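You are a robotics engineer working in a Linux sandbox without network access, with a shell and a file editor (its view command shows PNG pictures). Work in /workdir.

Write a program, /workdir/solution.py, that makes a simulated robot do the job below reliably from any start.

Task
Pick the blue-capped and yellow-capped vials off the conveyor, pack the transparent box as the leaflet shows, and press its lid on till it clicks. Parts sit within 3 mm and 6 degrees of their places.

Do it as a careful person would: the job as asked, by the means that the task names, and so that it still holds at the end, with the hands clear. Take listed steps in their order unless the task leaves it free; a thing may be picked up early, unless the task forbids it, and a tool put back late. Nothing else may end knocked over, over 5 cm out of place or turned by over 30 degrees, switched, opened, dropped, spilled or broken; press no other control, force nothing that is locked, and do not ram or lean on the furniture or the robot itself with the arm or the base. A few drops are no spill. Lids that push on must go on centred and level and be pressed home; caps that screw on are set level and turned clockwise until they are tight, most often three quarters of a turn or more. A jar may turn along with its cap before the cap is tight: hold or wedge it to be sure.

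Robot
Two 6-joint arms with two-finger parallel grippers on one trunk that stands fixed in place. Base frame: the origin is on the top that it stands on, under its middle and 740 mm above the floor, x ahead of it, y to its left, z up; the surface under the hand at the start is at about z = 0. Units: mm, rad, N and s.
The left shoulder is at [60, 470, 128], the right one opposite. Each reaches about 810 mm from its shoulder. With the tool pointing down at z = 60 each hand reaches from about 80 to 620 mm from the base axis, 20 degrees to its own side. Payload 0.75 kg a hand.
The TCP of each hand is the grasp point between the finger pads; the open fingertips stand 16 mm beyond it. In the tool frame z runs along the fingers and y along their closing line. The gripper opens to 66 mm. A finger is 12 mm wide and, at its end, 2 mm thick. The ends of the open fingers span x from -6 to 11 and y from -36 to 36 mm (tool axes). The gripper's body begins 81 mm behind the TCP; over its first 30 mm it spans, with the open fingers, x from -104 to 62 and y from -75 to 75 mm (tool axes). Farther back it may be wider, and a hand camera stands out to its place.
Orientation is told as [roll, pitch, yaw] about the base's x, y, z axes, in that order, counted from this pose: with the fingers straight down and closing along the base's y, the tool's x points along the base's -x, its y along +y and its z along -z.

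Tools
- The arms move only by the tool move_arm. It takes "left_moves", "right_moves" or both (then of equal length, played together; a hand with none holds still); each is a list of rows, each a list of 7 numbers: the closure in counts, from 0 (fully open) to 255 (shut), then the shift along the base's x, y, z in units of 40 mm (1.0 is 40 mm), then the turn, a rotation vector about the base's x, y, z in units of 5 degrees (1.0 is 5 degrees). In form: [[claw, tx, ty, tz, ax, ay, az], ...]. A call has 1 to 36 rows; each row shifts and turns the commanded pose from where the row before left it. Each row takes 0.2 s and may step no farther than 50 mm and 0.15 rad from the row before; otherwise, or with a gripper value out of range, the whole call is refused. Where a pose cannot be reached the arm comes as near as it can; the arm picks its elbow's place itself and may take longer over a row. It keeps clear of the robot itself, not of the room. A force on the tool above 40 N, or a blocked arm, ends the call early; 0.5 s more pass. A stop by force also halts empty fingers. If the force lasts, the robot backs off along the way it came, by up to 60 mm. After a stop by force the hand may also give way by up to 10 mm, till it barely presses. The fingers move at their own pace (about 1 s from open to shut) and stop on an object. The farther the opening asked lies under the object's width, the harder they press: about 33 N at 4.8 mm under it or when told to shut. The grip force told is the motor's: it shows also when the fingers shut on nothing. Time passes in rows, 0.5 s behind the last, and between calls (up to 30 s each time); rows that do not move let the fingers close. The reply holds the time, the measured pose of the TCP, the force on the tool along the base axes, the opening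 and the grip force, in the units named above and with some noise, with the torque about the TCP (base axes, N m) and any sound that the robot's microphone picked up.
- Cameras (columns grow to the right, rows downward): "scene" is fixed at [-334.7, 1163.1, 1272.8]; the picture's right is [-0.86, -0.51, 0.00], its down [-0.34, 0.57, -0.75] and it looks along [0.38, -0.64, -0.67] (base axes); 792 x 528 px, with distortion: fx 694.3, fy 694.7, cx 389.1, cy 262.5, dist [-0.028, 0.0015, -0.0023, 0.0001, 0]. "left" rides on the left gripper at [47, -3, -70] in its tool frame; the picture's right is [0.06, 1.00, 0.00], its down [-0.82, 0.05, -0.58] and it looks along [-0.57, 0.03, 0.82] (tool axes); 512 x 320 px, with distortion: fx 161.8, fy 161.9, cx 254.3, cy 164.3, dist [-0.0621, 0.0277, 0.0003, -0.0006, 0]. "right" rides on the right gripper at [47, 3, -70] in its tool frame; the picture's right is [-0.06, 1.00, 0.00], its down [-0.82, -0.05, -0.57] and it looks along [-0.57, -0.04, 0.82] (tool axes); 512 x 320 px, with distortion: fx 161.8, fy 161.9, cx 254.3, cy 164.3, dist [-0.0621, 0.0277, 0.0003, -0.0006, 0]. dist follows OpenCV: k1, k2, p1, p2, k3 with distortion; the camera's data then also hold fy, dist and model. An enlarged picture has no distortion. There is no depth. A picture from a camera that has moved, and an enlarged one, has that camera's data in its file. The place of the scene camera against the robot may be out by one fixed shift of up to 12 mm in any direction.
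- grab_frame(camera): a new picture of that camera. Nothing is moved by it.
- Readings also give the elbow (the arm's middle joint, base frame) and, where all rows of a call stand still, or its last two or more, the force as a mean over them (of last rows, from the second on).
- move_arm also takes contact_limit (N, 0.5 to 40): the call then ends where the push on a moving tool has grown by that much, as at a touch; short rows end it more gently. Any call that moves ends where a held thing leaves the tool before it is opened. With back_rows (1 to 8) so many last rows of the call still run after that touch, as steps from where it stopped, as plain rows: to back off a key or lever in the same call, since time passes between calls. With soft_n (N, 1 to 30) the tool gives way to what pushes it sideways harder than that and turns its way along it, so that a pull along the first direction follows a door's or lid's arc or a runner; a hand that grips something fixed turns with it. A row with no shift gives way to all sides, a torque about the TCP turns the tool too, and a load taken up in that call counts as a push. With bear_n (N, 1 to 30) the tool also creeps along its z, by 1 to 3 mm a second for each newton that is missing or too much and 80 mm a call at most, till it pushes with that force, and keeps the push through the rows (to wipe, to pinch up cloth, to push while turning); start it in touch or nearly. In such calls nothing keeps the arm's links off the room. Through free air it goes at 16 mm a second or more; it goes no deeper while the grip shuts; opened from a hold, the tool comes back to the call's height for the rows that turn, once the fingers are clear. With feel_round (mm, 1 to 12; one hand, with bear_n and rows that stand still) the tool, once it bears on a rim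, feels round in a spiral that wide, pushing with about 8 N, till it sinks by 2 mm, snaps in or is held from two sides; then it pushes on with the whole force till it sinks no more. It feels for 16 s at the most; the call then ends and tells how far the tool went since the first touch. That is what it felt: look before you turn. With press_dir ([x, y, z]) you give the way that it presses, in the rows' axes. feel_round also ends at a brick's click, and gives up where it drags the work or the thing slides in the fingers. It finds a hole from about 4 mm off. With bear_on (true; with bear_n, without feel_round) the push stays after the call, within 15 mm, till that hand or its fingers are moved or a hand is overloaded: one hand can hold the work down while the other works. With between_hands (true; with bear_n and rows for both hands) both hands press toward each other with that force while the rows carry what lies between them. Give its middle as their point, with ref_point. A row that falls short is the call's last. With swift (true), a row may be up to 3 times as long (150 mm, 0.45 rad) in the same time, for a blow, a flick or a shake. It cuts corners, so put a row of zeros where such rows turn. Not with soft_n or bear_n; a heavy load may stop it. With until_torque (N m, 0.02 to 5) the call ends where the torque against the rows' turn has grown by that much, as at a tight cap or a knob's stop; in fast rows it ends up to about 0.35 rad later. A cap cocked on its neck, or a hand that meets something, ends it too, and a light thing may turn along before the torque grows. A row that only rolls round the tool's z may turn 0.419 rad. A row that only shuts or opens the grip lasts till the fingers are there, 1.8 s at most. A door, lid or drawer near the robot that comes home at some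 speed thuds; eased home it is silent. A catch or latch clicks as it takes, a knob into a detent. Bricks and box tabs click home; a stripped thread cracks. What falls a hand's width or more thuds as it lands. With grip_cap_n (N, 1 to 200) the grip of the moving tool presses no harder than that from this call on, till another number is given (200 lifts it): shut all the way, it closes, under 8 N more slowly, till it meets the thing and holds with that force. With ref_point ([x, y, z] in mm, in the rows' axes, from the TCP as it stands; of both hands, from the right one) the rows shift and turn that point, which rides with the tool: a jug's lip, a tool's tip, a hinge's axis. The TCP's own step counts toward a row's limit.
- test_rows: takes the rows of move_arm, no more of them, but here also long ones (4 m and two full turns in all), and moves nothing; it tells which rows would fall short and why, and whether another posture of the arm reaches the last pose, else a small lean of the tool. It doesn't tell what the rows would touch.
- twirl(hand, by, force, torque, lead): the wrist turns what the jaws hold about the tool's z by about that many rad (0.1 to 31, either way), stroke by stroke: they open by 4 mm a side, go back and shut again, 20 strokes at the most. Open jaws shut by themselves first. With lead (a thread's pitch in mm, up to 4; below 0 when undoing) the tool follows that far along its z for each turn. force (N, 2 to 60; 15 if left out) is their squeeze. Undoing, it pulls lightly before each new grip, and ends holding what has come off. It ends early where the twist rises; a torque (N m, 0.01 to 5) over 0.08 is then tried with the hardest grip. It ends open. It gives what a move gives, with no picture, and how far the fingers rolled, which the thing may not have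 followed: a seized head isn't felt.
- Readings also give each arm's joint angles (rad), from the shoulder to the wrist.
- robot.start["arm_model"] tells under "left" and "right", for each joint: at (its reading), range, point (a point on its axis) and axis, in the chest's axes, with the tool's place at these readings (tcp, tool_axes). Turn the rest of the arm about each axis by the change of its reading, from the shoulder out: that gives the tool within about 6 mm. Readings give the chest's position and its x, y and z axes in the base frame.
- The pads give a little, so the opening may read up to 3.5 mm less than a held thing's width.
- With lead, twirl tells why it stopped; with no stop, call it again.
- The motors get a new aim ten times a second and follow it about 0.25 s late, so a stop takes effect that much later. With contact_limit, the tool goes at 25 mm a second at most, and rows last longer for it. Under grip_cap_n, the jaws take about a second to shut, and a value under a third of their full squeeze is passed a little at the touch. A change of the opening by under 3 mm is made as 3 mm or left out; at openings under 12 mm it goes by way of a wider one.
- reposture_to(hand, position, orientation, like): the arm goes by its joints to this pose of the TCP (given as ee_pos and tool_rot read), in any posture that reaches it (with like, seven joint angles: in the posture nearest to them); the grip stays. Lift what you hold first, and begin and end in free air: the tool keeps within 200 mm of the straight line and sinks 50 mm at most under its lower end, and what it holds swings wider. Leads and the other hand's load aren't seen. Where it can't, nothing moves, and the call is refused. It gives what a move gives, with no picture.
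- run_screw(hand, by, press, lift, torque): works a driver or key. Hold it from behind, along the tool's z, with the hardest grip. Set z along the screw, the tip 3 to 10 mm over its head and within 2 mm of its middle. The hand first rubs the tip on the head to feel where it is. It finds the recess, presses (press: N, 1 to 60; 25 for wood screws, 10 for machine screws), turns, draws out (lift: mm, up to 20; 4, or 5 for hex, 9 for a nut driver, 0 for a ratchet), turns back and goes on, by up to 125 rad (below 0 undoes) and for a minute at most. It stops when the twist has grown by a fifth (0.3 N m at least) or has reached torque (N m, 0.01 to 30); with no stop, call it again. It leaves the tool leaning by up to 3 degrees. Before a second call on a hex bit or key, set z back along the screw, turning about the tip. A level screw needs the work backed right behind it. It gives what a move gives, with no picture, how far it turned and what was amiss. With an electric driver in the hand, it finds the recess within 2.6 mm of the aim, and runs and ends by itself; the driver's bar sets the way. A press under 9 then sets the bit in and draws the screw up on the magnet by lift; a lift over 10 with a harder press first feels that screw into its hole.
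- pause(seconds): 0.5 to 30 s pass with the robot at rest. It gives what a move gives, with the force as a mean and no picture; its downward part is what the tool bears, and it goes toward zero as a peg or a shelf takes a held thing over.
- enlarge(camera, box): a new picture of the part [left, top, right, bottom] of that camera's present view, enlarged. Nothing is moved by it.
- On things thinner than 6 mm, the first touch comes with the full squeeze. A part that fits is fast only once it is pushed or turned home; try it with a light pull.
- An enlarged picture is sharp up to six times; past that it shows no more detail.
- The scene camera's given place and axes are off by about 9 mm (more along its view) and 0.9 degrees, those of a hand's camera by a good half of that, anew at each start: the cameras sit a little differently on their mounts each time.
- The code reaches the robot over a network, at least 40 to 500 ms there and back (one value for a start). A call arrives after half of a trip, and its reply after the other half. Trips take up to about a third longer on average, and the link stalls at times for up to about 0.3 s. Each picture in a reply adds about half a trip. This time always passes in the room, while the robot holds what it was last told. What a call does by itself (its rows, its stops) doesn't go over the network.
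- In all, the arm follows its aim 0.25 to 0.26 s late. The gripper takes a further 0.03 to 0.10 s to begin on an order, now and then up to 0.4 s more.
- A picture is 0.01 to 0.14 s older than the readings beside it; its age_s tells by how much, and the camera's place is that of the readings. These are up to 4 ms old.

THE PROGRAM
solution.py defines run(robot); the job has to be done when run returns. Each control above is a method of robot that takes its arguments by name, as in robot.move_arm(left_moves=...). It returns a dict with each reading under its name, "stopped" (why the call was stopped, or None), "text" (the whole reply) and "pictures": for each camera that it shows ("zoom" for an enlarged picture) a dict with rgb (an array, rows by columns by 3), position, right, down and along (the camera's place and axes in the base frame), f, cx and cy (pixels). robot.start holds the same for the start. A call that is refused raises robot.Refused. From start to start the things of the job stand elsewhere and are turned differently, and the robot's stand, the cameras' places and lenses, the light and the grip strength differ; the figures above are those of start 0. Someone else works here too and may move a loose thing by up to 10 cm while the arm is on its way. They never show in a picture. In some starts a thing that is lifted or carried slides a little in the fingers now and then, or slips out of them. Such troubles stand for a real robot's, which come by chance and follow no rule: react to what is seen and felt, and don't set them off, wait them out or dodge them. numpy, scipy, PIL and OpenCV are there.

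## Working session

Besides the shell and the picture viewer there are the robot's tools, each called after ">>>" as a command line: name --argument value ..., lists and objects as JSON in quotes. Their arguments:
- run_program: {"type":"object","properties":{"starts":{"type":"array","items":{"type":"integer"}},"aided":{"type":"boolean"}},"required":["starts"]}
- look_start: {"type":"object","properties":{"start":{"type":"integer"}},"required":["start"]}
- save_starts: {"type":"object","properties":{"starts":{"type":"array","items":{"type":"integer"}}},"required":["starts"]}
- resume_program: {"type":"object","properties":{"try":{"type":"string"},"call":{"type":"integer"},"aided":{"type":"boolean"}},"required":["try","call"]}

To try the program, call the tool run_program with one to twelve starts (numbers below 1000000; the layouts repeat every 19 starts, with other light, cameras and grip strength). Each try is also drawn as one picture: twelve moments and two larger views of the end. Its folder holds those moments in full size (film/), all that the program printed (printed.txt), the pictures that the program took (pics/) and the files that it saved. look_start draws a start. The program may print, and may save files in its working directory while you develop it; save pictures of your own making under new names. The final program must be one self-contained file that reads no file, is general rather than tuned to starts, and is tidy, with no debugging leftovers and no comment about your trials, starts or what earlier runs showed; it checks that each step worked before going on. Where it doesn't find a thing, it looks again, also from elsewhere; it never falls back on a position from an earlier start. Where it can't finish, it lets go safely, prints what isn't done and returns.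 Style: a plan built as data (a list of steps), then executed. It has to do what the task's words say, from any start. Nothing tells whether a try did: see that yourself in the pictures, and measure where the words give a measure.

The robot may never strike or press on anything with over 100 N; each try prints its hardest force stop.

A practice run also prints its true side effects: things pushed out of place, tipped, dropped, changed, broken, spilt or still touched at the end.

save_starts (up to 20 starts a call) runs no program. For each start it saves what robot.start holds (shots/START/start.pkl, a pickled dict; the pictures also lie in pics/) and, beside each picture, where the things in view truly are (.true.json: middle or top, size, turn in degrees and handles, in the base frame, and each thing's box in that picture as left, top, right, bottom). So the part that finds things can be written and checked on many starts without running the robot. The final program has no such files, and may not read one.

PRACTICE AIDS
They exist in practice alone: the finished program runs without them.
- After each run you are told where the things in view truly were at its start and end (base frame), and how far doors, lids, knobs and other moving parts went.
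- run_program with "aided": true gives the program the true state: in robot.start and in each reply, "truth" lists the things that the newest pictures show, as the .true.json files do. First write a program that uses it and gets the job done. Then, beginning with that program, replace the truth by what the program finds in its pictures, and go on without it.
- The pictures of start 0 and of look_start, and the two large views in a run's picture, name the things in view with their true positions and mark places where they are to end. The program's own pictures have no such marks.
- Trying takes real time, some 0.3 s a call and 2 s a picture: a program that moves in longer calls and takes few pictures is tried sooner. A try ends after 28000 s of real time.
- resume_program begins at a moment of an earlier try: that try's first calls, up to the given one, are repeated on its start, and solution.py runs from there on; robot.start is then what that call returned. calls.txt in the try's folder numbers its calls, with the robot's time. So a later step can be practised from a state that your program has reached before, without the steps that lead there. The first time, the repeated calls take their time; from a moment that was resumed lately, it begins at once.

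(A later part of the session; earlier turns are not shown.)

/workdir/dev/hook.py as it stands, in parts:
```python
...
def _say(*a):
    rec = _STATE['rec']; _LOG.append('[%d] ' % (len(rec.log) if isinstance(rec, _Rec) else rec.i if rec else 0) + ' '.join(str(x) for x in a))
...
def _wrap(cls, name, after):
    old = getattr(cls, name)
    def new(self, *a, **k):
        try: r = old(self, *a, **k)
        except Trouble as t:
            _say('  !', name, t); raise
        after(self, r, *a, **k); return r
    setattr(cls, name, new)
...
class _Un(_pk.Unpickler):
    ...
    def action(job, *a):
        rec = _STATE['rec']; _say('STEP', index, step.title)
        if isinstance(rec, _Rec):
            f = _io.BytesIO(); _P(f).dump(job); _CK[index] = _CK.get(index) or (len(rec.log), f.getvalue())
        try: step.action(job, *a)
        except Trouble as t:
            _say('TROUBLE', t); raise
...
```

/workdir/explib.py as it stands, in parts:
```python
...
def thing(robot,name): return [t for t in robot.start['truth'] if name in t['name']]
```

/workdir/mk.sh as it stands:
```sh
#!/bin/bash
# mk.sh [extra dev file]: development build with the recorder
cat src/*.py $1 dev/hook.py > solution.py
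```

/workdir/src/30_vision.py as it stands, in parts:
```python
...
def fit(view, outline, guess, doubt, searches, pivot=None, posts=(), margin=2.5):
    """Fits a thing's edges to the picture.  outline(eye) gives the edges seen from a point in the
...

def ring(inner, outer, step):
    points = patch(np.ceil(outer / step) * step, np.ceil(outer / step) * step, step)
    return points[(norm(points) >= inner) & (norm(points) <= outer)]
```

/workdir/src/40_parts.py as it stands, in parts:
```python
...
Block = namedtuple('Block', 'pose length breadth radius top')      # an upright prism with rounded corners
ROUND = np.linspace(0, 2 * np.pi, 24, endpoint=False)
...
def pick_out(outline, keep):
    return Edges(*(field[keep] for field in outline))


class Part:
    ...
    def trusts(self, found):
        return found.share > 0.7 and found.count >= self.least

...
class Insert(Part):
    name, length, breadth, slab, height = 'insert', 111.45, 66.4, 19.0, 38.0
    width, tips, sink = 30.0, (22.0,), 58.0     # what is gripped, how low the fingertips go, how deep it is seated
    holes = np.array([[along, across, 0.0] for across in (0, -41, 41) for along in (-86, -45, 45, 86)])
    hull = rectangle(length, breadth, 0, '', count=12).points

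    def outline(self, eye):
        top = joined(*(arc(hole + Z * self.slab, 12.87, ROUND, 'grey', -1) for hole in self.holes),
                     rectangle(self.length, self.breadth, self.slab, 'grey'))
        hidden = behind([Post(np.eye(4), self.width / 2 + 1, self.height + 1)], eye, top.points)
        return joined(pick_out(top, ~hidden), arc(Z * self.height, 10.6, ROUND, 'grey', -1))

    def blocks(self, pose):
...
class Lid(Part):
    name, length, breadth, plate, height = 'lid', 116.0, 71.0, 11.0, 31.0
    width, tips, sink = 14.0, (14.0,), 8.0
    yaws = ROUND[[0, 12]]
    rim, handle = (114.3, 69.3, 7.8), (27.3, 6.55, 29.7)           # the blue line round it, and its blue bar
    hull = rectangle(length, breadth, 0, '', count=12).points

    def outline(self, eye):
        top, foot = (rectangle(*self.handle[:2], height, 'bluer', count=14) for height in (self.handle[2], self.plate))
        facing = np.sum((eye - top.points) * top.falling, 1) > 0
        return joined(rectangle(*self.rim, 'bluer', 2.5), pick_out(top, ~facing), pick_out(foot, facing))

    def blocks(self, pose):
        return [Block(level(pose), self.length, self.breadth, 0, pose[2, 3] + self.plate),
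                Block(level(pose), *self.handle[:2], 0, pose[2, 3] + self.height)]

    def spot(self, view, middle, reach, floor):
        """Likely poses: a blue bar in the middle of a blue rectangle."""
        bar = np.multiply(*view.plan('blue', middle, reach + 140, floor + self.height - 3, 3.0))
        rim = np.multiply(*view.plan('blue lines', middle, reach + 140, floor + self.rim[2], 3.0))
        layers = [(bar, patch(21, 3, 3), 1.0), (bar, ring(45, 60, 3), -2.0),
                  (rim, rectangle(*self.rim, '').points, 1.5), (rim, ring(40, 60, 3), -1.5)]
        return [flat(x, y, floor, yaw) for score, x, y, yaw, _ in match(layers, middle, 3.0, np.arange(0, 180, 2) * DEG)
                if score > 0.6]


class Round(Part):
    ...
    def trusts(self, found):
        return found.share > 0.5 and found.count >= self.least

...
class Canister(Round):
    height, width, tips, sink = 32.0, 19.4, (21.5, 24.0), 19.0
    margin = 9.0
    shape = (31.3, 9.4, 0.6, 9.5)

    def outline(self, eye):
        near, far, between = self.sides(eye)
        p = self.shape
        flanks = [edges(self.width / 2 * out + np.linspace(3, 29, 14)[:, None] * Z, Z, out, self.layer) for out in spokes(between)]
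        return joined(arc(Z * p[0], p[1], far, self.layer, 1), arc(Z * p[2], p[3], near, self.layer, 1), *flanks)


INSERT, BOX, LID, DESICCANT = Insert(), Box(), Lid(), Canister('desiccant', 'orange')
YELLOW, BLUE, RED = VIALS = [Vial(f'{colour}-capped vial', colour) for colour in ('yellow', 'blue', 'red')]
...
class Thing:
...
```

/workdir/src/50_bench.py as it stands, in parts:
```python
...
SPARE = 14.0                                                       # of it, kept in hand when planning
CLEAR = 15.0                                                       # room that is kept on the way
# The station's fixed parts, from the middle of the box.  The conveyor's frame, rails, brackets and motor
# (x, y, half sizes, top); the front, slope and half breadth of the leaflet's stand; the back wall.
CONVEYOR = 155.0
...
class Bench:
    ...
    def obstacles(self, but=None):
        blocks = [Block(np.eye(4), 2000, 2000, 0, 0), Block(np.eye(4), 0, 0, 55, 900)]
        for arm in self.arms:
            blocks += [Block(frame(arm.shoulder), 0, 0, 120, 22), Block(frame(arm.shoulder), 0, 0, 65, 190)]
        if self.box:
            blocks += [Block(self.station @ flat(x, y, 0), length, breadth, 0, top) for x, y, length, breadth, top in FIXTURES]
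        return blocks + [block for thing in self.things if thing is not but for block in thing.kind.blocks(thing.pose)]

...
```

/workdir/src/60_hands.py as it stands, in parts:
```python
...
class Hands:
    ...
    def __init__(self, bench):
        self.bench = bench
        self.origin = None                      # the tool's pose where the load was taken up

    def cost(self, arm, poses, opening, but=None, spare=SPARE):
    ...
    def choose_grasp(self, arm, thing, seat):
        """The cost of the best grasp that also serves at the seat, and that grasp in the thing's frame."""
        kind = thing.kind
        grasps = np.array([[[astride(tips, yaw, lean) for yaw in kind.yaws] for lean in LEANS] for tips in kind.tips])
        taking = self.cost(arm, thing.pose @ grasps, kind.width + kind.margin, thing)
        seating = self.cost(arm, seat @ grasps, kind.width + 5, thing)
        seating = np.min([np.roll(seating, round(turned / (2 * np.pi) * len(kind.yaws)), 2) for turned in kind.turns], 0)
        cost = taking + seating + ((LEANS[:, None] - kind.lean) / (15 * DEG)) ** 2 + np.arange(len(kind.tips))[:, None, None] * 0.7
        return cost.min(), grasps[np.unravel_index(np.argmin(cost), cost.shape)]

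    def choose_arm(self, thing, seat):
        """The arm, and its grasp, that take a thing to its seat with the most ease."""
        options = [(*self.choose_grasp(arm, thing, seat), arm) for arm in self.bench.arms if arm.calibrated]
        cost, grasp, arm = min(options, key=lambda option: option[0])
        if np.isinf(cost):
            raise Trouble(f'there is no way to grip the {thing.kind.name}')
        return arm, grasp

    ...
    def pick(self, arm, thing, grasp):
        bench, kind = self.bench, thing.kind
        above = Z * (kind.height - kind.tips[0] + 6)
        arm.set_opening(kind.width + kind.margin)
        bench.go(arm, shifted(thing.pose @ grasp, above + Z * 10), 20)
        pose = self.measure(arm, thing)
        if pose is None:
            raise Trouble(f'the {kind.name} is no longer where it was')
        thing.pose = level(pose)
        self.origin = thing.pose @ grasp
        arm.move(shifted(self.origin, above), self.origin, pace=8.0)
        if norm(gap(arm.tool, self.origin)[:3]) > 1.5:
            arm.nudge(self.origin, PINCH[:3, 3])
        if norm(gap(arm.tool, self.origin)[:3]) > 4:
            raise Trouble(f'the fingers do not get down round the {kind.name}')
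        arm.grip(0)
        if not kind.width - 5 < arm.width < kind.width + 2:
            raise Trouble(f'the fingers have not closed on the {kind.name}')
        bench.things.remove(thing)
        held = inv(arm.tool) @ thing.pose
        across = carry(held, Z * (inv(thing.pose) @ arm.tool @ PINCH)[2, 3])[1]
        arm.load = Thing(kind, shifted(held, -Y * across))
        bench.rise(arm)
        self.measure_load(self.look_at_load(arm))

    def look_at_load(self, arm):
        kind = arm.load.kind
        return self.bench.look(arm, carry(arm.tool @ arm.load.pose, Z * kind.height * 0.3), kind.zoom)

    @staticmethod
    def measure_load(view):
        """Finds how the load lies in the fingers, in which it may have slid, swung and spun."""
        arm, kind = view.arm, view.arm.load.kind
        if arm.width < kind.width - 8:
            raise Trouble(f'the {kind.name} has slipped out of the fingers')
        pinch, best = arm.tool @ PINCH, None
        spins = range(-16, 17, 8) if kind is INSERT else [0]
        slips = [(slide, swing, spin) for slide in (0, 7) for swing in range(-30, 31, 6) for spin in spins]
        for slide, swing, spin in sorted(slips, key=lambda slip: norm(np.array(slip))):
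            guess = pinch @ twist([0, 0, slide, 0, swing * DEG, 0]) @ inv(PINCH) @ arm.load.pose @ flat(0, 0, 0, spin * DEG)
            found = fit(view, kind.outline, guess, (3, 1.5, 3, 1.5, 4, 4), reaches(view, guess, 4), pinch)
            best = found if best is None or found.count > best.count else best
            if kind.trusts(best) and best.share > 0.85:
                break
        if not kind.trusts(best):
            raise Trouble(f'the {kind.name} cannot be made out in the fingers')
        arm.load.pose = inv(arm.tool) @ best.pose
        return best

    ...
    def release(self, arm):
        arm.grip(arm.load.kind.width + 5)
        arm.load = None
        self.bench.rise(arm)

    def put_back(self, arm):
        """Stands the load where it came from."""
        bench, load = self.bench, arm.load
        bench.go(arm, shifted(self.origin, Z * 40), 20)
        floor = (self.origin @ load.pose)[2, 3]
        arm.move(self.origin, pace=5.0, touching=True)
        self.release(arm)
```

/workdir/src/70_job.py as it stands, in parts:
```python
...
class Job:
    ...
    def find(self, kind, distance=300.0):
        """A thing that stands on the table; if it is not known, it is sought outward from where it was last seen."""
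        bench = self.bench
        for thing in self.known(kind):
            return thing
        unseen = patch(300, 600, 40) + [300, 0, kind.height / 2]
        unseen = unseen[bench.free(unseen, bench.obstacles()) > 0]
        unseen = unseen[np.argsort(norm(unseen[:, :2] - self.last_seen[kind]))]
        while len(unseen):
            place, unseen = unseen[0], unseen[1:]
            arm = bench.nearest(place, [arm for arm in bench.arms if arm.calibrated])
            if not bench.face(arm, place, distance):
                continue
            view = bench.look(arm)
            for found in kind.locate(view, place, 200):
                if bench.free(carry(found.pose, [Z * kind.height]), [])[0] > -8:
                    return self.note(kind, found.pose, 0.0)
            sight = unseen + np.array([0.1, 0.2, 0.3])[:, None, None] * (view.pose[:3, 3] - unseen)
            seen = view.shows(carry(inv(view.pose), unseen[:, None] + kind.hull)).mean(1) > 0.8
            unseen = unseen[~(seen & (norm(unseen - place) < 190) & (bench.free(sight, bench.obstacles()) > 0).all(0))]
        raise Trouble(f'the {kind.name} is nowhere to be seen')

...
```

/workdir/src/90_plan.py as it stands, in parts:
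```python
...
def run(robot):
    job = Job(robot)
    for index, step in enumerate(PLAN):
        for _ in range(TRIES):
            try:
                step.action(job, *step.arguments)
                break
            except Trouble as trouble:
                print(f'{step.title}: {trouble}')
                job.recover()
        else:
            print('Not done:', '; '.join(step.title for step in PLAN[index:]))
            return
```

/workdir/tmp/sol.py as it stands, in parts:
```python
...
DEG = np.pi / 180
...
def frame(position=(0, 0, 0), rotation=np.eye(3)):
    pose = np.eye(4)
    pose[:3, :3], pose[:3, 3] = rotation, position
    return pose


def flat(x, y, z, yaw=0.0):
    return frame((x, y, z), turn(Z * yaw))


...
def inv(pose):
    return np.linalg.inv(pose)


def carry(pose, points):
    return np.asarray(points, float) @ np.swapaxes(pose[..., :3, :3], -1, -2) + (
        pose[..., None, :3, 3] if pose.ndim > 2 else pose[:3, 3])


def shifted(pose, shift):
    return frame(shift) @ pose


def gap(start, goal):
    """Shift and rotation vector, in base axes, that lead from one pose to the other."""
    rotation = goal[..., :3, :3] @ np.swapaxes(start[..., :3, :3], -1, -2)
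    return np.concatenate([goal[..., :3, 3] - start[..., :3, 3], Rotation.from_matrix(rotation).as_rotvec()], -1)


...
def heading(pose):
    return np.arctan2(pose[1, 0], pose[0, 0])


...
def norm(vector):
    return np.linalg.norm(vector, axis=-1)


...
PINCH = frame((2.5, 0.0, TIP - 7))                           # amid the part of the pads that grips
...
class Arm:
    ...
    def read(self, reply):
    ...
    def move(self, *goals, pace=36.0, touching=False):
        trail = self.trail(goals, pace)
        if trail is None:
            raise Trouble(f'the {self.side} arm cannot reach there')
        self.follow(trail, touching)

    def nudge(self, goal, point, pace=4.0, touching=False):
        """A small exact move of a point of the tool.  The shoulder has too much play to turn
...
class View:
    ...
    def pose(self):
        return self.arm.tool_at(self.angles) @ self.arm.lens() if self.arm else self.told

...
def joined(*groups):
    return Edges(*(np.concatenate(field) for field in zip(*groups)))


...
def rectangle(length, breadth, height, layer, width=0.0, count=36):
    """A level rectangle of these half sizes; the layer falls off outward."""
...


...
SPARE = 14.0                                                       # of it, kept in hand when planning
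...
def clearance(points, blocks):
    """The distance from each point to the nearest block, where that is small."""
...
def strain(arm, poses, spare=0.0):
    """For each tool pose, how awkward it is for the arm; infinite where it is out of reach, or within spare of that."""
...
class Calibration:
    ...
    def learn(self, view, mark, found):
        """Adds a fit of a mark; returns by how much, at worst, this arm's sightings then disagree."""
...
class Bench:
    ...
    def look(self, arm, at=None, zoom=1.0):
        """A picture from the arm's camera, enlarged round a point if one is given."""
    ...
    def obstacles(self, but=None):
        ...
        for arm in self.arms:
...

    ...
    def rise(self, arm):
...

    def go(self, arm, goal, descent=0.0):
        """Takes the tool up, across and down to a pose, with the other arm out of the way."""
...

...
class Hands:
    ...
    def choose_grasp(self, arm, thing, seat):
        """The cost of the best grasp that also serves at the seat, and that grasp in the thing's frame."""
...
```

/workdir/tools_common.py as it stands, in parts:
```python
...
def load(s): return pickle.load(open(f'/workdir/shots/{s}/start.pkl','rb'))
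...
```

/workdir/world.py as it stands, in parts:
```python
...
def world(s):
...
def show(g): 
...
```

View /workdir/tmp/v.png

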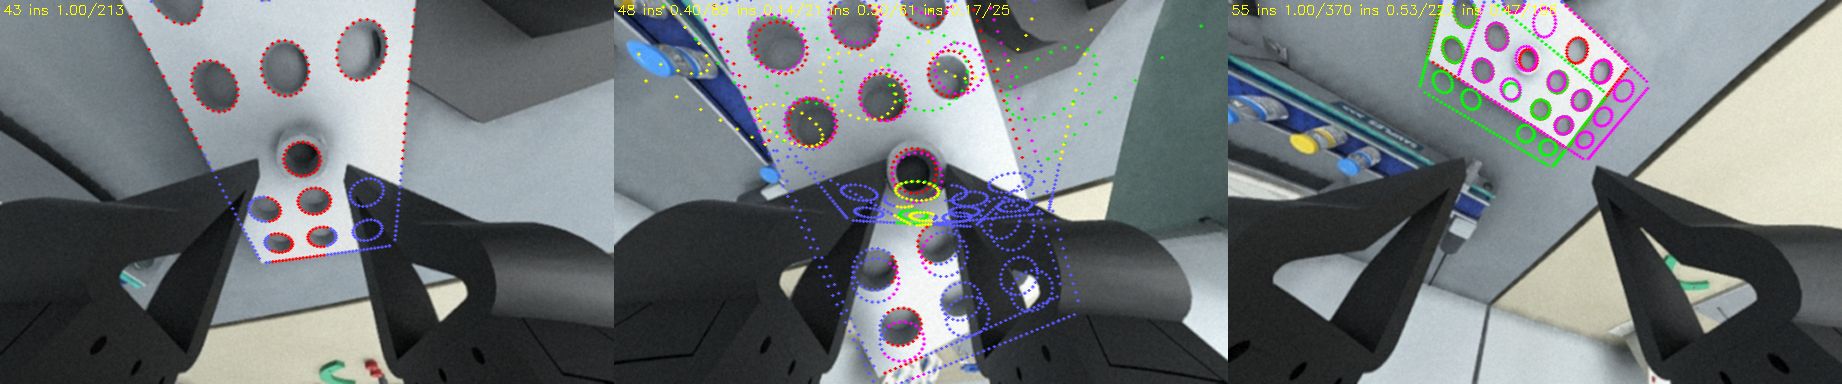

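```bash
cd /workdir && cp -r src old/src_0845 && python - <<'E'
import re
def sub(f,a,b):
    s=open('src/'+f).read(); assert s.count(a)==1,(f,a,s.count(a)); open('src/'+f,'w').write(s.replace(a,b))
f='40_parts.py'
sub(f,"""'lid', 116.0, 71.0, 11.0, 31.0
    width, tips, sink = 14.0, (14.0,), 8.0
    yaws = ROUND[[0, 12]]
    rim, handle = (114.3, 69.3, 7.8), (27.3, 6.55, 29.7)           # the blue line round it, and its blue bar
""","""'lid', 116.0, 71.0, 10.4, 31.0
    width, tips, sink = 14.0, (14.0,), 7.0
    yaws = ROUND[[0, 12]]
    least = 30
    rim, handle = (114.7, 69.3, 8.2), (27.5, 6.7, 30.4)            # the blue line round it, and its blue bar
""")
sub(f,"""        top, foot = (rectangle(*self.handle[:2], height, 'bluer', count=14) for height in (self.handle[2], self.plate))
""","""        top, foot = (rectangle(*size, 'bluer', count=14) for size in (self.handle, (27.0, 6.0, self.plate)))
""")
sub(f,"32.0, 19.4, (21.5, 24.0), 19.0","32.0, 19.4, (21.5, 24.0), 20.0")
sub(f,"shape = (31.3, 9.4, 0.6, 9.5)","shape = (31.3, 9.65, 1.3, 9.55)")
sub(f,"""    def outline(self, eye):
        foot = rectangle(*self.foot, 'grey', 2.5)
        return joined(rectangle(*self.rim, 'grey', 3.0), pick_out(foot, np.sum((eye - foot.points) * foot.falling, 1) < -10))
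""","""    def mouth(self, eye):
        return rectangle(*self.rim, 'grey', 3.0)

    def outline(self, eye):
        foot = rectangle(*self.foot, 'grey', 2.5)
        return joined(self.mouth(eye), pick_out(foot, np.sum((eye - foot.points) * foot.falling, 1) < -10))
""")
f='50_bench.py'
sub(f,"""        for arm in self.arms:
            blocks += [Block(frame(arm.shoulder), 0, 0, 120, 22), Block(frame(arm.shoulder), 0, 0, 65, 190)]
""","""        blocks += [Block(frame(arm.shoulder), 0, 0, SHOULDER, 200) for arm in self.arms]
""")
sub(f,"CLEAR = 15.0                                                       # room that is kept on the way\n",
"CLEAR = 15.0                                                       # room that is kept on the way\nSHOULDER = 105.0                                                   # radius of a shoulder's housing\n")
E
cat > t31.py <<'E'
from world import *
for s in range(19):
    job,d=world(s); b=job.bench; des,lid,ins=d[DESICCANT][0],d[LID][0],d[INSERT][0]
    out=f'{s:2d}'
    for t,seat,extra in ((ins,job.box.pose@frame(Z*4),[]),(lid,job.box.pose@frame(Z*55),[job.insert]),(des,job.insert.pose@frame(Z*18),[job.insert,lid]+d[RED]+[Thing(BLUE,job.insert.pose@frame(h+3*Z)) for h in INSERT.holes])):
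        b.things=[job.box,t]+extra
        out+=' || '+t.kind.name[:3]
        for a in b.arms:
            c,g=job.hands.choose_grasp(a,t,seat)
            if np.isfinite(c): out+=' | %s %.1f %s'%(a.side[0],c,show(t.pose@g))
    print(out)
E
python t31.py
```

```text
 0 || ins | l 0.1 lean 0 yaw -36 z 38 || lid | r 4.0 lean 25 yaw 37 z 33 || des | l 2.1 lean 20 yaw -89 z 42 | r 2.6 lean 25 yaw 76 z 43
 1 || ins | l 1.0 lean 0 yaw 21 z 38 || lid | r 1.6 lean 15 yaw 18 z 32 || des | l 10.0 lean 35 yaw -76 z 43
 2 || ins | l 5.7 lean 30 yaw -51 z 41 | r 10.3 lean 40 yaw 99 z 40 || lid | r 0.6 lean 0 yaw -28 z 30 || des | r 2.4 lean 0 yaw -2 z 40
 3 || ins | l 1.5 lean 10 yaw -15 z 39 || lid | r 1.7 lean 5 yaw 63 z 31 || des | r 6.6 lean 25 yaw 8 z 43
 4 || ins | l 0.6 lean 10 yaw -55 z 39 || lid | r 0.6 lean 5 yaw 10 z 31 || des | l 1.8 lean 15 yaw -80 z 42 | r 1.7 lean 10 yaw 85 z 41
 5 || ins | l 0.9 lean 10 yaw -50 z 39 || lid | r 1.8 lean 5 yaw 83 z 31 || des | l 3.0 lean 20 yaw -134 z 42 | r 1.8 lean 10 yaw 91 z 41
 6 || ins | l 0.8 lean 5 yaw -61 z 39 || lid | r 1.6 lean 0 yaw -3 z 30 || des | r 2.2 lean 20 yaw 19 z 42
 7 || ins | l 0.8 lean 5 yaw -99 z 39 || lid | r 0.5 lean 0 yaw 9 z 30 || des | r 1.7 lean 10 yaw 18 z 41
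 8 || ins | l 0.6 lean 0 yaw -91 z 38 || lid | r 3.0 lean 10 yaw 155 z 31 || des | l 3.3 lean 5 yaw -75 z 41 | r 1.7 lean 10 yaw 90 z 41
 9 || ins | l 0.5 lean 0 yaw -15 z 38 || lid | r 6.3 lean 25 yaw 125 z 33 || des | l 1.7 lean 10 yaw -72 z 41 | r 2.5 lean 25 yaw 78 z 43
10 || ins | l 0.5 lean 5 yaw -46 z 39 || lid | r 1.1 lean 0 yaw 14 z 30 || des | l 11.2 lean 40 yaw -68 z 42 | r 1.7 lean 15 yaw 52 z 42
11 || ins | l 0.9 lean 0 yaw -5 z 38 || lid | r 3.3 lean 15 yaw 132 z 32 || des | l 3.7 lean 15 yaw 5 z 42 | r 11.7 lean 20 yaw 20 z 42
12 || ins | l 0.4 lean 0 yaw 1 z 38 || lid | r 5.3 lean 25 yaw 14 z 33 || des | r 4.3 lean 30 yaw 43 z 43
13 || ins | l 0.4 lean 0 yaw -3 z 38 || lid | r 9.6 lean 25 yaw -152 z 33 || des | l 7.4 lean 35 yaw -71 z 43
14 || ins | l 0.8 lean 0 yaw -137 z 38 || lid | r 0.9 lean 10 yaw 87 z 31 || des | r 12.5 lean 25 yaw -177 z 43
15 || ins | l 0.9 lean 0 yaw 65 z 38 || lid | r 8.8 lean 35 yaw 49 z 33 || des | l 1.7 lean 10 yaw -88 z 41 | r 4.4 lean 35 yaw 92 z 43
16 || ins | l 0.3 lean 0 yaw -36 z 38 || lid | r 7.2 lean 25 yaw 149 z 33 || des | l 2.7 lean 25 yaw -74 z 43 | r 2.5 lean 25 yaw 61 z 43
17 || ins | l 1.0 lean 0 yaw -49 z 38 || lid | r 9.9 lean 35 yaw 111 z 33 || des | l 1.7 lean 10 yaw -89 z 41 | r 6.5 lean 35 yaw 136 z 43
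18 || ins | l 0.9 lean 10 yaw -50 z 39 || lid | r 1.4 lean 5 yaw -29 z 31 || des | r 1.7 lean 10 yaw 49 z 41
```

```bash
cd /workdir && cat > edit.py <<'E'
def sub(f,a,b):
    s=open('/workdir/src/'+f).read(); assert s.count(a)==1,(f,a,s.count(a)); open('/workdir/src/'+f,'w').write(s.replace(a,b))
E
python - <<'E'
from edit import sub
sub('30_vision.py',"""def ring(inner""",'''def border(length, breadth):
    return np.array([(length * x, breadth * y, 0) for run in np.linspace(-1, 1, 16) for side in (-1, 1)
                     for x, y in ((run, side), (side, run))])


def ring(inner''')
s=open('src/40_parts.py').read().replace("hull = rectangle(length, breadth, 0, '', count=12).points","hull = border(length, breadth)"); open('src/40_parts.py','w').write(s)
f='60_hands.py'
sub(f,"""        self.origin = None                      # the tool's pose where the load was taken up
""","""        self.origin = None                      # where the load last stood
        self.tried = []                         # the tool's poses in the grasps made since the last success
""")
sub(f,"""        taking = self.cost(arm, thing.pose @ grasps, kind.width + kind.margin, thing)
""","""        poses = thing.pose @ grasps
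        taking = self.cost(arm, poses, kind.width + kind.margin, thing)
        for pose in self.tried:
            taking += 4 * np.exp(-norm((poses - pose)[..., :3, :] * [2, 2, 2, 0.03]).sum(-1) ** 2 / 4)
""")
sub(f,"""        self.origin = thing.pose @ grasp
        arm.move(shifted(self.origin, above), self.origin, pace=8.0)
        if norm(gap(arm.tool, self.origin)[:3]) > 1.5:
            arm.nudge(self.origin, PINCH[:3, 3])
        if norm(gap(arm.tool, self.origin)[:3]) > 4:
""","""        goal = thing.pose @ grasp
        self.tried.append(goal)
        arm.move(shifted(goal, above), goal, pace=8.0)
        if norm(gap(arm.tool, goal)[:3]) > 1.5:
            arm.nudge(goal, PINCH[:3, 3])
        if norm(gap(arm.tool, goal)[:3]) > 4:
""")
sub(f,"""        bench.rise(arm)
        self.measure_load(self.look_at_load(arm))

""","""        self.origin = thing.pose
        if not isinstance(kind, Round):
            self.draw_out(arm)
        bench.rise(arm)
        self.measure_load(self.look_at_load(arm))

    def draw_out(self, arm):
        \"\"\"Slides a wide load, barely lifted, out from under the shoulder or the conveyor.\"\"\"
        start, hull, blocks = self.origin, arm.load.kind.hull + Z * 20, self.bench.obstacles()
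        if clearance(carry(start, hull), blocks).min() > 12:
            return
        moves = np.array([(x, y, yaw * DEG) for x, y, _ in ring(0, 100, 10) for yaw in range(-60, 61, 10)])
        ways = np.array([[frame((x, y, 0)) @ start @ flat(0, 0, 0, yaw) for x, y, yaw in np.linspace(0 * move, move, 4)] for move in moves])
        points = carry(ways, hull)
        rooms = np.array([clearance(points, [block]).min(-1) for block in blocks])
        cost = (norm(moves * [1, 1, 100]) + 15 * np.maximum(12 - rooms[..., -1].min(0), 0)
                + 30 * (np.minimum(rooms[..., 0], 6) - rooms.min(-1)).clip(0).sum(0))
        cost[np.isinf(strain(arm, ways[:, -1] @ inv(arm.load.pose), SPARE))] += 1000
        way = ways[np.argmin(cost)]
        arm.move(*(shifted(pose @ inv(arm.load.pose), Z * 2) for pose in way[[0, -1]]), pace=8.0, touching=True)
        self.origin = way[-1]

""")
sub(f,"for swing in range(-30, 31, 6)","for swing in range(-48, 49, 6)")
sub(f,"""        bench, load = self.bench, arm.load
        bench.go(arm, shifted(self.origin, Z * 40), 20)
        floor = (self.origin @ load.pose)[2, 3]
        arm.move(self.origin, pace=5.0, touching=True)
        self.release(arm)
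""","""        goal = self.origin @ inv(arm.load.pose)
        try:
            self.bench.go(arm, shifted(goal, Z * 40), 20)
            arm.move(goal, pace=5.0, touching=True)
        except Trouble as trouble:
            print(f'putting the {arm.load.kind.name} back: {trouble}')
        self.release(arm)
""")
f='70_job.py'
sub(f,"""            view = bench.look(arm)
            found = fit(view, BOX.outline, holder.pose, (3, 1), [6, 3, 2, 2], holder.pose)
            if BOX.trusts(found):
                bench.calibration.learn(view, holder, found)
""","""            found = fit(bench.look(arm), BOX.mouth, holder.pose, (3, 3, 1.5, 0.3, 0.3, 1), [6, 3, 2, 2], holder.pose)
            print('rehearsal', found.share, found.count, gap(holder.pose, found.pose) / np.repeat([1, DEG], 3))
            if found.share > 0.6:
                holder = Thing(BOX, found.pose)
""")
f='90_plan.py'
sub(f,"""                step.action(job, *step.arguments)
""","""                step.action(job, *step.arguments)
                job.hands.tried.clear()
""")
E
cat >> dev/hook.py <<'E'
_wrap(Hands, 'draw_out', lambda s, r, arm: _say('  drawn to', s.origin[:3, 3], '%.0f' % (heading(s.origin) / DEG), arm.force))
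E
cat > t32.py <<'E'
from world import *
for s in range(19):
    job,d=world(s); b=job.bench; des,lid,ins=d[DESICCANT][0],d[LID][0],d[INSERT][0]
    out=f'{s:2d}'
    for t,seat,extra in ((ins,job.box.pose@frame(Z*4),[]),(lid,job.box.pose@frame(Z*55),[job.insert])):
        b.things=[job.box,t]+extra
        a,g=job.hands.choose_arm(t,seat); b.things.remove(t); a.load=Thing(t.kind,inv(g)); job.hands.origin=t.pose; a.move=lambda *x,**k:None
        t0=time.time(); job.hands.draw_out(a); e=job.hands.origin; m=gap(t.pose,e)
        out+=' | %s move %4.0f %4.0f %4.0f  room %4.0f -> %4.0f  %.1fs'%(t.kind.name,m[0],m[1],m[5]/DEG,*[clearance(carry(p,t.kind.hull+20*Z),b.obstacles()).min() for p in (t.pose,e)],time.time()-t0)
        a.load=None
    print(out)
E
python t32.py
```

```text
 0 | insert move    0    0  -10  room   -4 ->   13  4.2s | lid move    0    0    0  room   20 ->   20  0.0s
 1 | insert move  -10    0    0  room    6 ->   16  3.9s | lid move  -30   10    0  room  -16 ->   12  4.2s
 2 | insert move    0    0    0  room   20 ->   20  0.0s | lid move    0   10  -30  room  -38 ->   15  4.3s
 3 | insert move    0    0    0  room   20 ->   20  0.0s | lid move    0  -10    0  room   11 ->   15  4.7s
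 4 | insert move    0    0    0  room   20 ->   20  0.0s | lid move    0    0    0  room   11 ->   11  4.6s
 5 | insert move   10  -10    0  room    0 ->   14  4.1s | lid move    0    0    0  room   15 ->   15  0.0s
 6 | insert move  -10  -10    0  room   -1 ->   13  4.0s | lid move    0    0    0  room   17 ->   17  0.0s
 7 | insert move  -10    0    0  room    5 ->   15  3.8s | lid move  -40    0  -10  room  -30 ->   13  4.1s
 8 | insert move    0    0    0  room   20 ->   20  0.0s | lid move    0    0    0  room   20 ->   20  0.0s
 9 | insert move   10  -30   10  room  -30 ->   12  4.1s | lid move    0    0    0  room   20 ->   20  0.0s
10 | insert move  -20  -30   10  room  -34 ->   12  4.1s | lid move    0   10    0  room    8 ->   18  4.2s
11 | insert move    0    0    0  room   20 ->   20  0.0s | lid move    0    0    0  room   20 ->   20  0.0s
12 | insert move  -10  -40    0  room    4 ->   16  4.4s | lid move    0    0    0  room   20 ->   20  0.0s
13 | insert move   10  -30  -10  room  -14 ->   12  4.3s | lid move    0   20  -20  room  -42 ->   14  4.5s
14 | insert move    0    0    0  room   18 ->   18  0.0s | lid move    0   20    0  room   -1 ->   19  4.1s
15 | insert move   30    0   10  room  -25 ->   20  3.7s | lid move    0    0    0  room   20 ->   20  0.0s
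16 | insert move    0    0    0  room   20 ->   20  0.0s | lid move    0    0    0  room   20 ->   20  0.0s
17 | insert move   10  -10   10  room  -13 ->   14  3.7s | lid move   10   10    0  room   -2 ->   12  4.1s
18 | insert move    0    0    0  room   20 ->   20  0.0s | lid move  -20    0    0  room   -8 ->   12  4.2s
```

```bash
cd /workdir && python - <<'E'
from edit import sub
sub('60_hands.py',"ring(0, 100, 10) for yaw in range(-60, 61, 10)","ring(0, 70, 10) for yaw in range(-40, 41, 10)")
E
cat dev/e_novials.py; ./mk.sh dev/e_novials.py
```

```text
PLAN[:] = [s for s in PLAN if 'capped' not in s.title]
```

>>> run_program --starts '[15,13,7,2,18]'

```text
start 15: the program ran to its end; ended at 294 s after 151 calls; force stops 1, the hardest at 40 N; side effects: none; picture: runs/021_start15/film.png
truly, at the start (base frame, mm): vial insert middle [221.0, 542.0, 19.0], turned 80.0 degrees; blue-capped sample vial middle [426.0, 536.0, 74.0], turned 99.0 degrees; blue-capped sample vial middle [429.0, 411.0, 74.0], turned -95.0 degrees; yellow-capped solvent vial middle [425.0, 366.0, 74.0], turned -135.0 degrees; blue-capped sample vial middle [432.0, 302.0, 74.0], turned -117.0 degrees; blue-capped sample vial middle [439.0, 235.0, 74.0], turned -153.0 degrees; yellow-capped solvent vial middle [429.0, 183.0, 74.0], turned -91.0 degrees; blue-capped sample vial middle [425.0, 118.0, 74.0], turned -86.0 degrees; blue-capped sample vial middle [428.0, 22.0, 74.0], turned 83.0 degrees; yellow-capped solvent vial middle [434.0, -57.0, 74.0], turned -138.0 degrees; blue-capped sample vial middle [437.0, -114.0, 74.0], turned -89.0 degrees; blue-capped sample vial middle [427.0, -175.0, 74.0], turned -108.0 degrees; yellow-capped solvent vial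 middle [438.0, -290.0, 74.0], turned 137.0 degrees; desiccant canister middle [93.0, 148.0, 16.0], turned 2.0 degrees; transparent lid middle [136.0, -196.0, 16.0], turned -131.0 degrees; red-capped sample vial middle [434.0, 66.0, 74.0], turned -134.0 degrees
truly, at the end (base frame, mm): vial insert middle [276.0, 124.0, 23.0], turned -90.0 degrees; blue-capped sample vial middle [426.0, 536.0, 74.0], turned 99.0 degrees; blue-capped sample vial middle [429.0, 411.0, 74.0], turned -95.0 degrees; yellow-capped solvent vial middle [425.0, 366.0, 74.0], turned -135.0 degrees; blue-capped sample vial middle [432.0, 302.0, 74.0], turned -117.0 degrees; blue-capped sample vial middle [439.0, 235.0, 74.0], turned -153.0 degrees; yellow-capped solvent vial middle [429.0, 183.0, 74.0], turned -91.0 degrees; blue-capped sample vial middle [425.0, 118.0, 74.0], turned -86.0 degrees; blue-capped sample vial middle [428.0, 22.0, 74.0], turned 83.0 degrees; yellow-capped solvent vial middle [434.0, -57.0, 74.0], turned -138.0 degrees; blue-capped sample vial middle [437.0, -114.0, 74.0], turned -89.0 degrees; blue-capped sample vial middle [427.0, -175.0, 74.0], turned -108.0 degrees; yellow-capped solvent vial middle [438.0, -290.0, 74.0], turned 137.0 degrees; desiccant canister middle [277.0, 124.0, 38.0], turned 32.0 degrees; transparent lid middle [276.0, 124.0, 72.0], turned -90.0 degrees; large transparent box middle [276.0, 124.0, 31.0], turned -90.0 degrees
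rehearsal 0.9791666666666666 47 [ 0.02  1.27  0.51 -0.01 -0.01 -0.17]
rehearsal 0.6935483870967742 43 [-1.76  0.46  0.89 -0.03  0.07 -0.05]
10 False [0.91 0.65 2.24 0.01 0.   0.  ] [ 1.3 -1.  12. ]
20 False [ 0.9   1.    1.23  0.02 -0.    0.  ] [ -0.9 -11.2  23.5]
30 False [ 1.16  6.03 -3.48  0.05 -0.01  0.  ] [-3.4 -3.9 -2.9]
[ 0.51  0.22  0.81  0.01 -0.    0.01]
real 230 s, cpu 34 s, calls 151, pictures 53

start 13: the program ran to its end; ended at 348 s after 153 calls; force stops 1, the hardest at 42 N; side effects: none; picture: runs/021_start13/film.png
truly, at the start (base frame, mm): vial insert middle [249.0, 356.0, 19.0], turned 177.0 degrees; blue-capped sample vial middle [429.0, 487.0, 74.0], turned -86.0 degrees; blue-capped sample vial middle [426.0, 376.0, 74.0], turned -102.0 degrees; yellow-capped solvent vial middle [426.0, 315.0, 74.0], turned -135.0 degrees; blue-capped sample vial middle [432.0, 252.0, 74.0], turned -117.0 degrees; blue-capped sample vial middle [424.0, 175.0, 74.0], turned 12.0 degrees; yellow-capped solvent vial middle [429.0, 133.0, 74.0], turned -91.0 degrees; blue-capped sample vial middle [426.0, 74.0, 74.0], turned -84.0 degrees; blue-capped sample vial middle [434.0, -46.0, 74.0], turned -117.0 degrees; yellow-capped solvent vial middle [434.0, -107.0, 74.0], turned -138.0 degrees; blue-capped sample vial middle [425.0, -166.0, 74.0], turned -90.0 degrees; blue-capped sample vial middle [427.0, -225.0, 74.0], turned -108.0 degrees; yellow-capped solvent vial middle [428.0, -287.0, 74.0], turned -125.0 degrees; desiccant canister middle [512.0, 13.0, 16.0], turned 154.0 degrees; transparent lid middle [120.0, -290.0, 16.0], turned -152.0 degrees; red-capped sample vial middle [434.0, 16.0, 74.0], turned -134.0 degrees
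truly, at the end (base frame, mm): vial insert middle [275.0, 75.0, 23.0], turned 90.0 degrees; blue-capped sample vial middle [429.0, 487.0, 74.0], turned -86.0 degrees; blue-capped sample vial middle [426.0, 376.0, 74.0], turned -102.0 degrees; yellow-capped solvent vial middle [426.0, 315.0, 74.0], turned -135.0 degrees; blue-capped sample vial middle [432.0, 252.0, 74.0], turned -117.0 degrees; blue-capped sample vial middle [424.0, 175.0, 74.0], turned 12.0 degrees; yellow-capped solvent vial middle [429.0, 133.0, 74.0], turned -91.0 degrees; blue-capped sample vial middle [426.0, 74.0, 74.0], turned -84.0 degrees; blue-capped sample vial middle [434.0, -46.0, 74.0], turned -117.0 degrees; yellow-capped solvent vial middle [434.0, -107.0, 74.0], turned -138.0 degrees; blue-capped sample vial middle [425.0, -166.0, 74.0], turned -90.0 degrees; blue-capped sample vial middle [427.0, -225.0, 74.0], turned -108.0 degrees; desiccant canister middle [276.0, 74.0, 38.0], turned 152.0 degrees; transparent lid middle [274.0, 76.0, 72.0], turned 90.0 degrees
rehearsal 1.0 43 [-0.05  0.82  0.21  0.03  0.02 -0.06]
unsure [ 2.47 -4.67 -0.13 -0.    0.   -0.  ]
rehearsal 0.9444444444444444 51 [-0.62  0.23  1.02 -0.03  0.02 -0.2 ]
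10 False [ 0.16  1.56  1.43  0.01  0.   -0.  ] [ 1.1  1.2 10.8]
20 False [ 0.43  0.87  0.92  0.01 -0.    0.  ] [ -3.  -10.8  23.7]
30 False [ 0.44  5.6  -4.21  0.03 -0.01  0.  ] [-1.7 -1.5 -2. ]
[-0.82  0.63  0.74  0.   -0.    0.01]
real 253 s, cpu 33 s, calls 153, pictures 53

start 7: the program ran to its end; ended at 376 s after 167 calls; force stops 1, the hardest at 40 N; side effects: none; picture: runs/021_start7/film.png
truly, at the start (base frame, mm): vial insert middle [161.0, 274.0, 19.0], turned -144.0 degrees; blue-capped sample vial middle [335.0, 366.0, 74.0], turned 0.0 degrees; blue-capped sample vial middle [339.0, 291.0, 74.0], turned 116.0 degrees; yellow-capped solvent vial middle [325.0, 215.0, 74.0], turned -135.0 degrees; blue-capped sample vial middle [332.0, 152.0, 74.0], turned -117.0 degrees; blue-capped sample vial middle [335.0, 95.0, 74.0], turned -50.0 degrees; yellow-capped solvent vial middle [329.0, 33.0, 74.0], turned -91.0 degrees; blue-capped sample vial middle [328.0, -31.0, 74.0], turned -94.0 degrees; blue-capped sample vial middle [334.0, -146.0, 74.0], turned -117.0 degrees; yellow-capped solvent vial middle [334.0, -207.0, 74.0], turned -138.0 degrees; blue-capped sample vial middle [325.0, -266.0, 74.0], turned -90.0 degrees; blue-capped sample vial middle [327.0, -325.0, 74.0], turned -108.0 degrees; yellow-capped solvent vial middle [328.0, -387.0, 74.0], turned -125.0 degrees; desiccant canister middle [414.0, -354.0, 16.0], turned 123.0 degrees; transparent lid middle [205.0, -272.0, 16.0], turned 9.0 degrees; red-capped sample vial middle [334.0, -84.0, 74.0], turned -134.0 degrees
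truly, at the end (base frame, mm): vial insert middle [175.0, -25.0, 23.0], turned -90.0 degrees; blue-capped sample vial middle [335.0, 366.0, 74.0], turned 0.0 degrees; blue-capped sample vial middle [339.0, 291.0, 74.0], turned 116.0 degrees; yellow-capped solvent vial middle [325.0, 215.0, 74.0], turned -135.0 degrees; blue-capped sample vial middle [332.0, 152.0, 74.0], turned -117.0 degrees; blue-capped sample vial middle [335.0, 95.0, 74.0], turned -50.0 degrees; yellow-capped solvent vial middle [329.0, 33.0, 74.0], turned -91.0 degrees; blue-capped sample vial middle [328.0, -31.0, 74.0], turned -94.0 degrees; blue-capped sample vial middle [334.0, -146.0, 74.0], turned -117.0 degrees; yellow-capped solvent vial middle [334.0, -207.0, 74.0], turned -138.0 degrees; blue-capped sample vial middle [325.0, -266.0, 74.0], turned -90.0 degrees; blue-capped sample vial middle [327.0, -325.0, 74.0], turned -108.0 degrees; yellow-capped solvent vial middle [328.0, -387.0, 74.0], turned -125.0 degrees; desiccant canister middle [175.0, -24.0, 38.0], turned -176.0 degrees; transparent lid middle [175.0, -25.0, 72.0], turned 90.0 degrees; red-capped sample vial middle [334.0, -84.0, 74.0], turned -134.0 degrees
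rehearsal 1.0 57 [ 0.09  0.63 -0.04  0.04 -0.    0.02]
rehearsal 0.8837209302325582 38 [-0.08  0.69  0.17  0.04 -0.   -0.1 ]
10 False [ 0.49  0.42  2.46  0.01 -0.   -0.  ] [ 2.7  4.2 12. ]
20 False [ 0.32  0.13  1.52  0.01 -0.   -0.  ] [-0.2 -4.2 22. ]
30 False [ 0.53  0.16  1.24  0.02 -0.01  0.  ] [ 0.  -6.4 32. ]
[-0.69 -0.02  1.57 -0.   -0.01  0.  ]
real 252 s, cpu 35 s, calls 167, pictures 57

start 2: the program ran to its end; ended at 378 s after 178 calls; force stops 0; side effects: none; picture: runs/021_start2/film.png
truly, at the start (base frame, mm): vial insert middle [168.0, 186.0, 19.0], turned 114.0 degrees; blue-capped sample vial middle [421.0, 290.0, 74.0], turned 39.0 degrees; blue-capped sample vial middle [426.0, 176.0, 74.0], turned -102.0 degrees; yellow-capped solvent vial middle [425.0, 116.0, 74.0], turned -135.0 degrees; blue-capped sample vial middle [435.0, 65.0, 74.0], turned -12.0 degrees; blue-capped sample vial middle [435.0, -5.0, 74.0], turned -50.0 degrees; yellow-capped solvent vial middle [432.0, -84.0, 74.0], turned 125.0 degrees; blue-capped sample vial middle [435.0, -135.0, 74.0], turned -86.0 degrees; blue-capped sample vial middle [434.0, -246.0, 74.0], turned -117.0 degrees; yellow-capped solvent vial middle [434.0, -307.0, 74.0], turned -138.0 degrees; blue-capped sample vial middle [430.0, -375.0, 74.0], turned -101.0 degrees; blue-capped sample vial middle [420.0, -474.0, 74.0], turned 30.0 degrees; yellow-capped solvent vial middle [424.0, -517.0, 74.0], turned 10.0 degrees; desiccant canister middle [485.0, -415.0, 16.0], turned -62.0 degrees; transparent lid middle [254.0, -430.0, 16.0], turned -28.0 degrees; red-capped sample vial middle [434.0, -184.0, 74.0], turned -134.0 degrees
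truly, at the end (base frame, mm): vial insert middle [273.0, -125.0, 23.0], turned 90.0 degrees; blue-capped sample vial middle [421.0, 290.0, 74.0], turned 39.0 degrees; blue-capped sample vial middle [426.0, 176.0, 74.0], turned -102.0 degrees; yellow-capped solvent vial middle [425.0, 116.0, 74.0], turned -135.0 degrees; blue-capped sample vial middle [435.0, 65.0, 74.0], turned -12.0 degrees; blue-capped sample vial middle [435.0, -5.0, 74.0], turned -50.0 degrees; yellow-capped solvent vial middle [432.0, -84.0, 74.0], turned 125.0 degrees; blue-capped sample vial middle [435.0, -135.0, 74.0], turned -86.0 degrees; blue-capped sample vial middle [434.0, -246.0, 74.0], turned -117.0 degrees; yellow-capped solvent vial middle [434.0, -307.0, 74.0], turned -138.0 degrees; blue-capped sample vial middle [430.0, -375.0, 74.0], turned -101.0 degrees; blue-capped sample vial middle [420.0, -474.0, 74.0], turned 30.0 degrees; yellow-capped solvent vial middle [424.0, -517.0, 74.0], turned 10.0 degrees; desiccant canister middle [273.0, -125.0, 38.0], turned -2.0 degrees; transparent lid middle [275.0, -124.0, 72.0], turned 90.0 degrees; red-capped sample vial middle [434.0, -184.0, 74.0], turned -134.0 degrees
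rehearsal 0.7666666666666667 46 [-0.54  0.55 -0.49  0.02  0.02 -0.03]
rehearsal 1.0 44 [-1.41  0.89  0.7   0.01 -0.   -0.35]
10 False [ 0.75  0.4   1.66  0.01 -0.    0.  ] [ 2.9  2.5 13.7]
20 False [ 0.6  -0.11  1.06  0.01 -0.01  0.  ] [-0.4 -3.9 25.2]
30 False [ 1.01  0.1   0.72  0.01 -0.01  0.  ] [-3.5 -7.6 35.8]
[ 0.8   0.1   1.18 -0.   -0.    0.  ]
real 278 s, cpu 40 s, calls 178, pictures 62

start 18: the program ran to its end; ended at 314 s after 153 calls; force stops 1, the hardest at 40 N; side effects: none; picture: runs/021_start18/film.png
truly, at the start (base frame, mm): vial insert middle [127.0, 235.0, 19.0], turned -65.0 degrees; blue-capped sample vial middle [435.0, 325.0, 74.0], turned -102.0 degrees; blue-capped sample vial middle [436.0, 265.0, 74.0], turned -87.0 degrees; yellow-capped solvent vial middle [421.0, 383.0, 74.0], turned -111.0 degrees; blue-capped sample vial middle [432.0, 152.0, 74.0], turned -117.0 degrees; blue-capped sample vial middle [421.0, 82.0, 74.0], turned 57.0 degrees; yellow-capped solvent vial middle [429.0, 33.0, 74.0], turned -91.0 degrees; blue-capped sample vial middle [426.0, -26.0, 74.0], turned -84.0 degrees; blue-capped sample vial middle [434.0, -146.0, 74.0], turned -117.0 degrees; yellow-capped solvent vial middle [434.0, -207.0, 74.0], turned -138.0 degrees; blue-capped sample vial middle [428.0, -278.0, 74.0], turned -89.0 degrees; blue-capped sample vial middle [427.0, -325.0, 74.0], turned -108.0 degrees; yellow-capped solvent vial middle [428.0, -387.0, 74.0], turned -125.0 degrees; desiccant canister middle [297.0, -186.0, 16.0], turned 4.0 degrees; transparent lid middle [267.0, -340.0, 16.0], turned 151.0 degrees; red-capped sample vial middle [434.0, -84.0, 74.0], turned -134.0 degrees
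truly, at the end (base frame, mm): vial insert middle [274.0, -25.0, 23.0], turned -90.0 degrees; blue-capped sample vial middle [435.0, 325.0, 74.0], turned -102.0 degrees; blue-capped sample vial middle [436.0, 265.0, 74.0], turned -87.0 degrees; yellow-capped solvent vial middle [421.0, 383.0, 74.0], turned -111.0 degrees; blue-capped sample vial middle [432.0, 152.0, 74.0], turned -117.0 degrees; blue-capped sample vial middle [421.0, 82.0, 74.0], turned 57.0 degrees; yellow-capped solvent vial middle [429.0, 33.0, 74.0], turned -91.0 degrees; blue-capped sample vial middle [426.0, -26.0, 74.0], turned -84.0 degrees; blue-capped sample vial middle [434.0, -146.0, 74.0], turned -117.0 degrees; yellow-capped solvent vial middle [434.0, -207.0, 74.0], turned -138.0 degrees; blue-capped sample vial middle [428.0, -278.0, 74.0], turned -89.0 degrees; blue-capped sample vial middle [427.0, -325.0, 74.0], turned -108.0 degrees; yellow-capped solvent vial middle [428.0, -387.0, 74.0], turned -125.0 degrees; desiccant canister middle [274.0, -24.0, 38.0], turned 16.0 degrees; transparent lid middle [275.0, -24.0, 72.0], turned -90.0 degrees; red-capped sample vial middle [434.0, -84.0, 74.0], turned -134.0 degrees
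rehearsal 0.9811320754716981 52 [-0.    0.29 -0.2   0.    0.06 -0.12]
put the insert into the box: the insert is no longer where it was
rehearsal 0.9583333333333334 46 [ 0.07  0.29 -0.22 -0.03  0.05 -0.14]
rehearsal 0.9767441860465116 42 [-0.36  0.68  0.88 -0.02  0.02 -0.36]
10 False [ 0.61  0.85  1.43  0.01 -0.    0.  ] [ 0.9  3.8 12.7]
20 False [ 0.77  0.66  0.63  0.01 -0.01  0.  ] [-1.7 -6.6 22.5]
30 False [ 0.91  0.65 -0.16  0.01 -0.01  0.  ] [-4.2 -9.6 32.7]
[ 0.15 -0.11  0.7  -0.   -0.01  0.01]
real 234 s, cpu 32 s, calls 153, pictures 52
```

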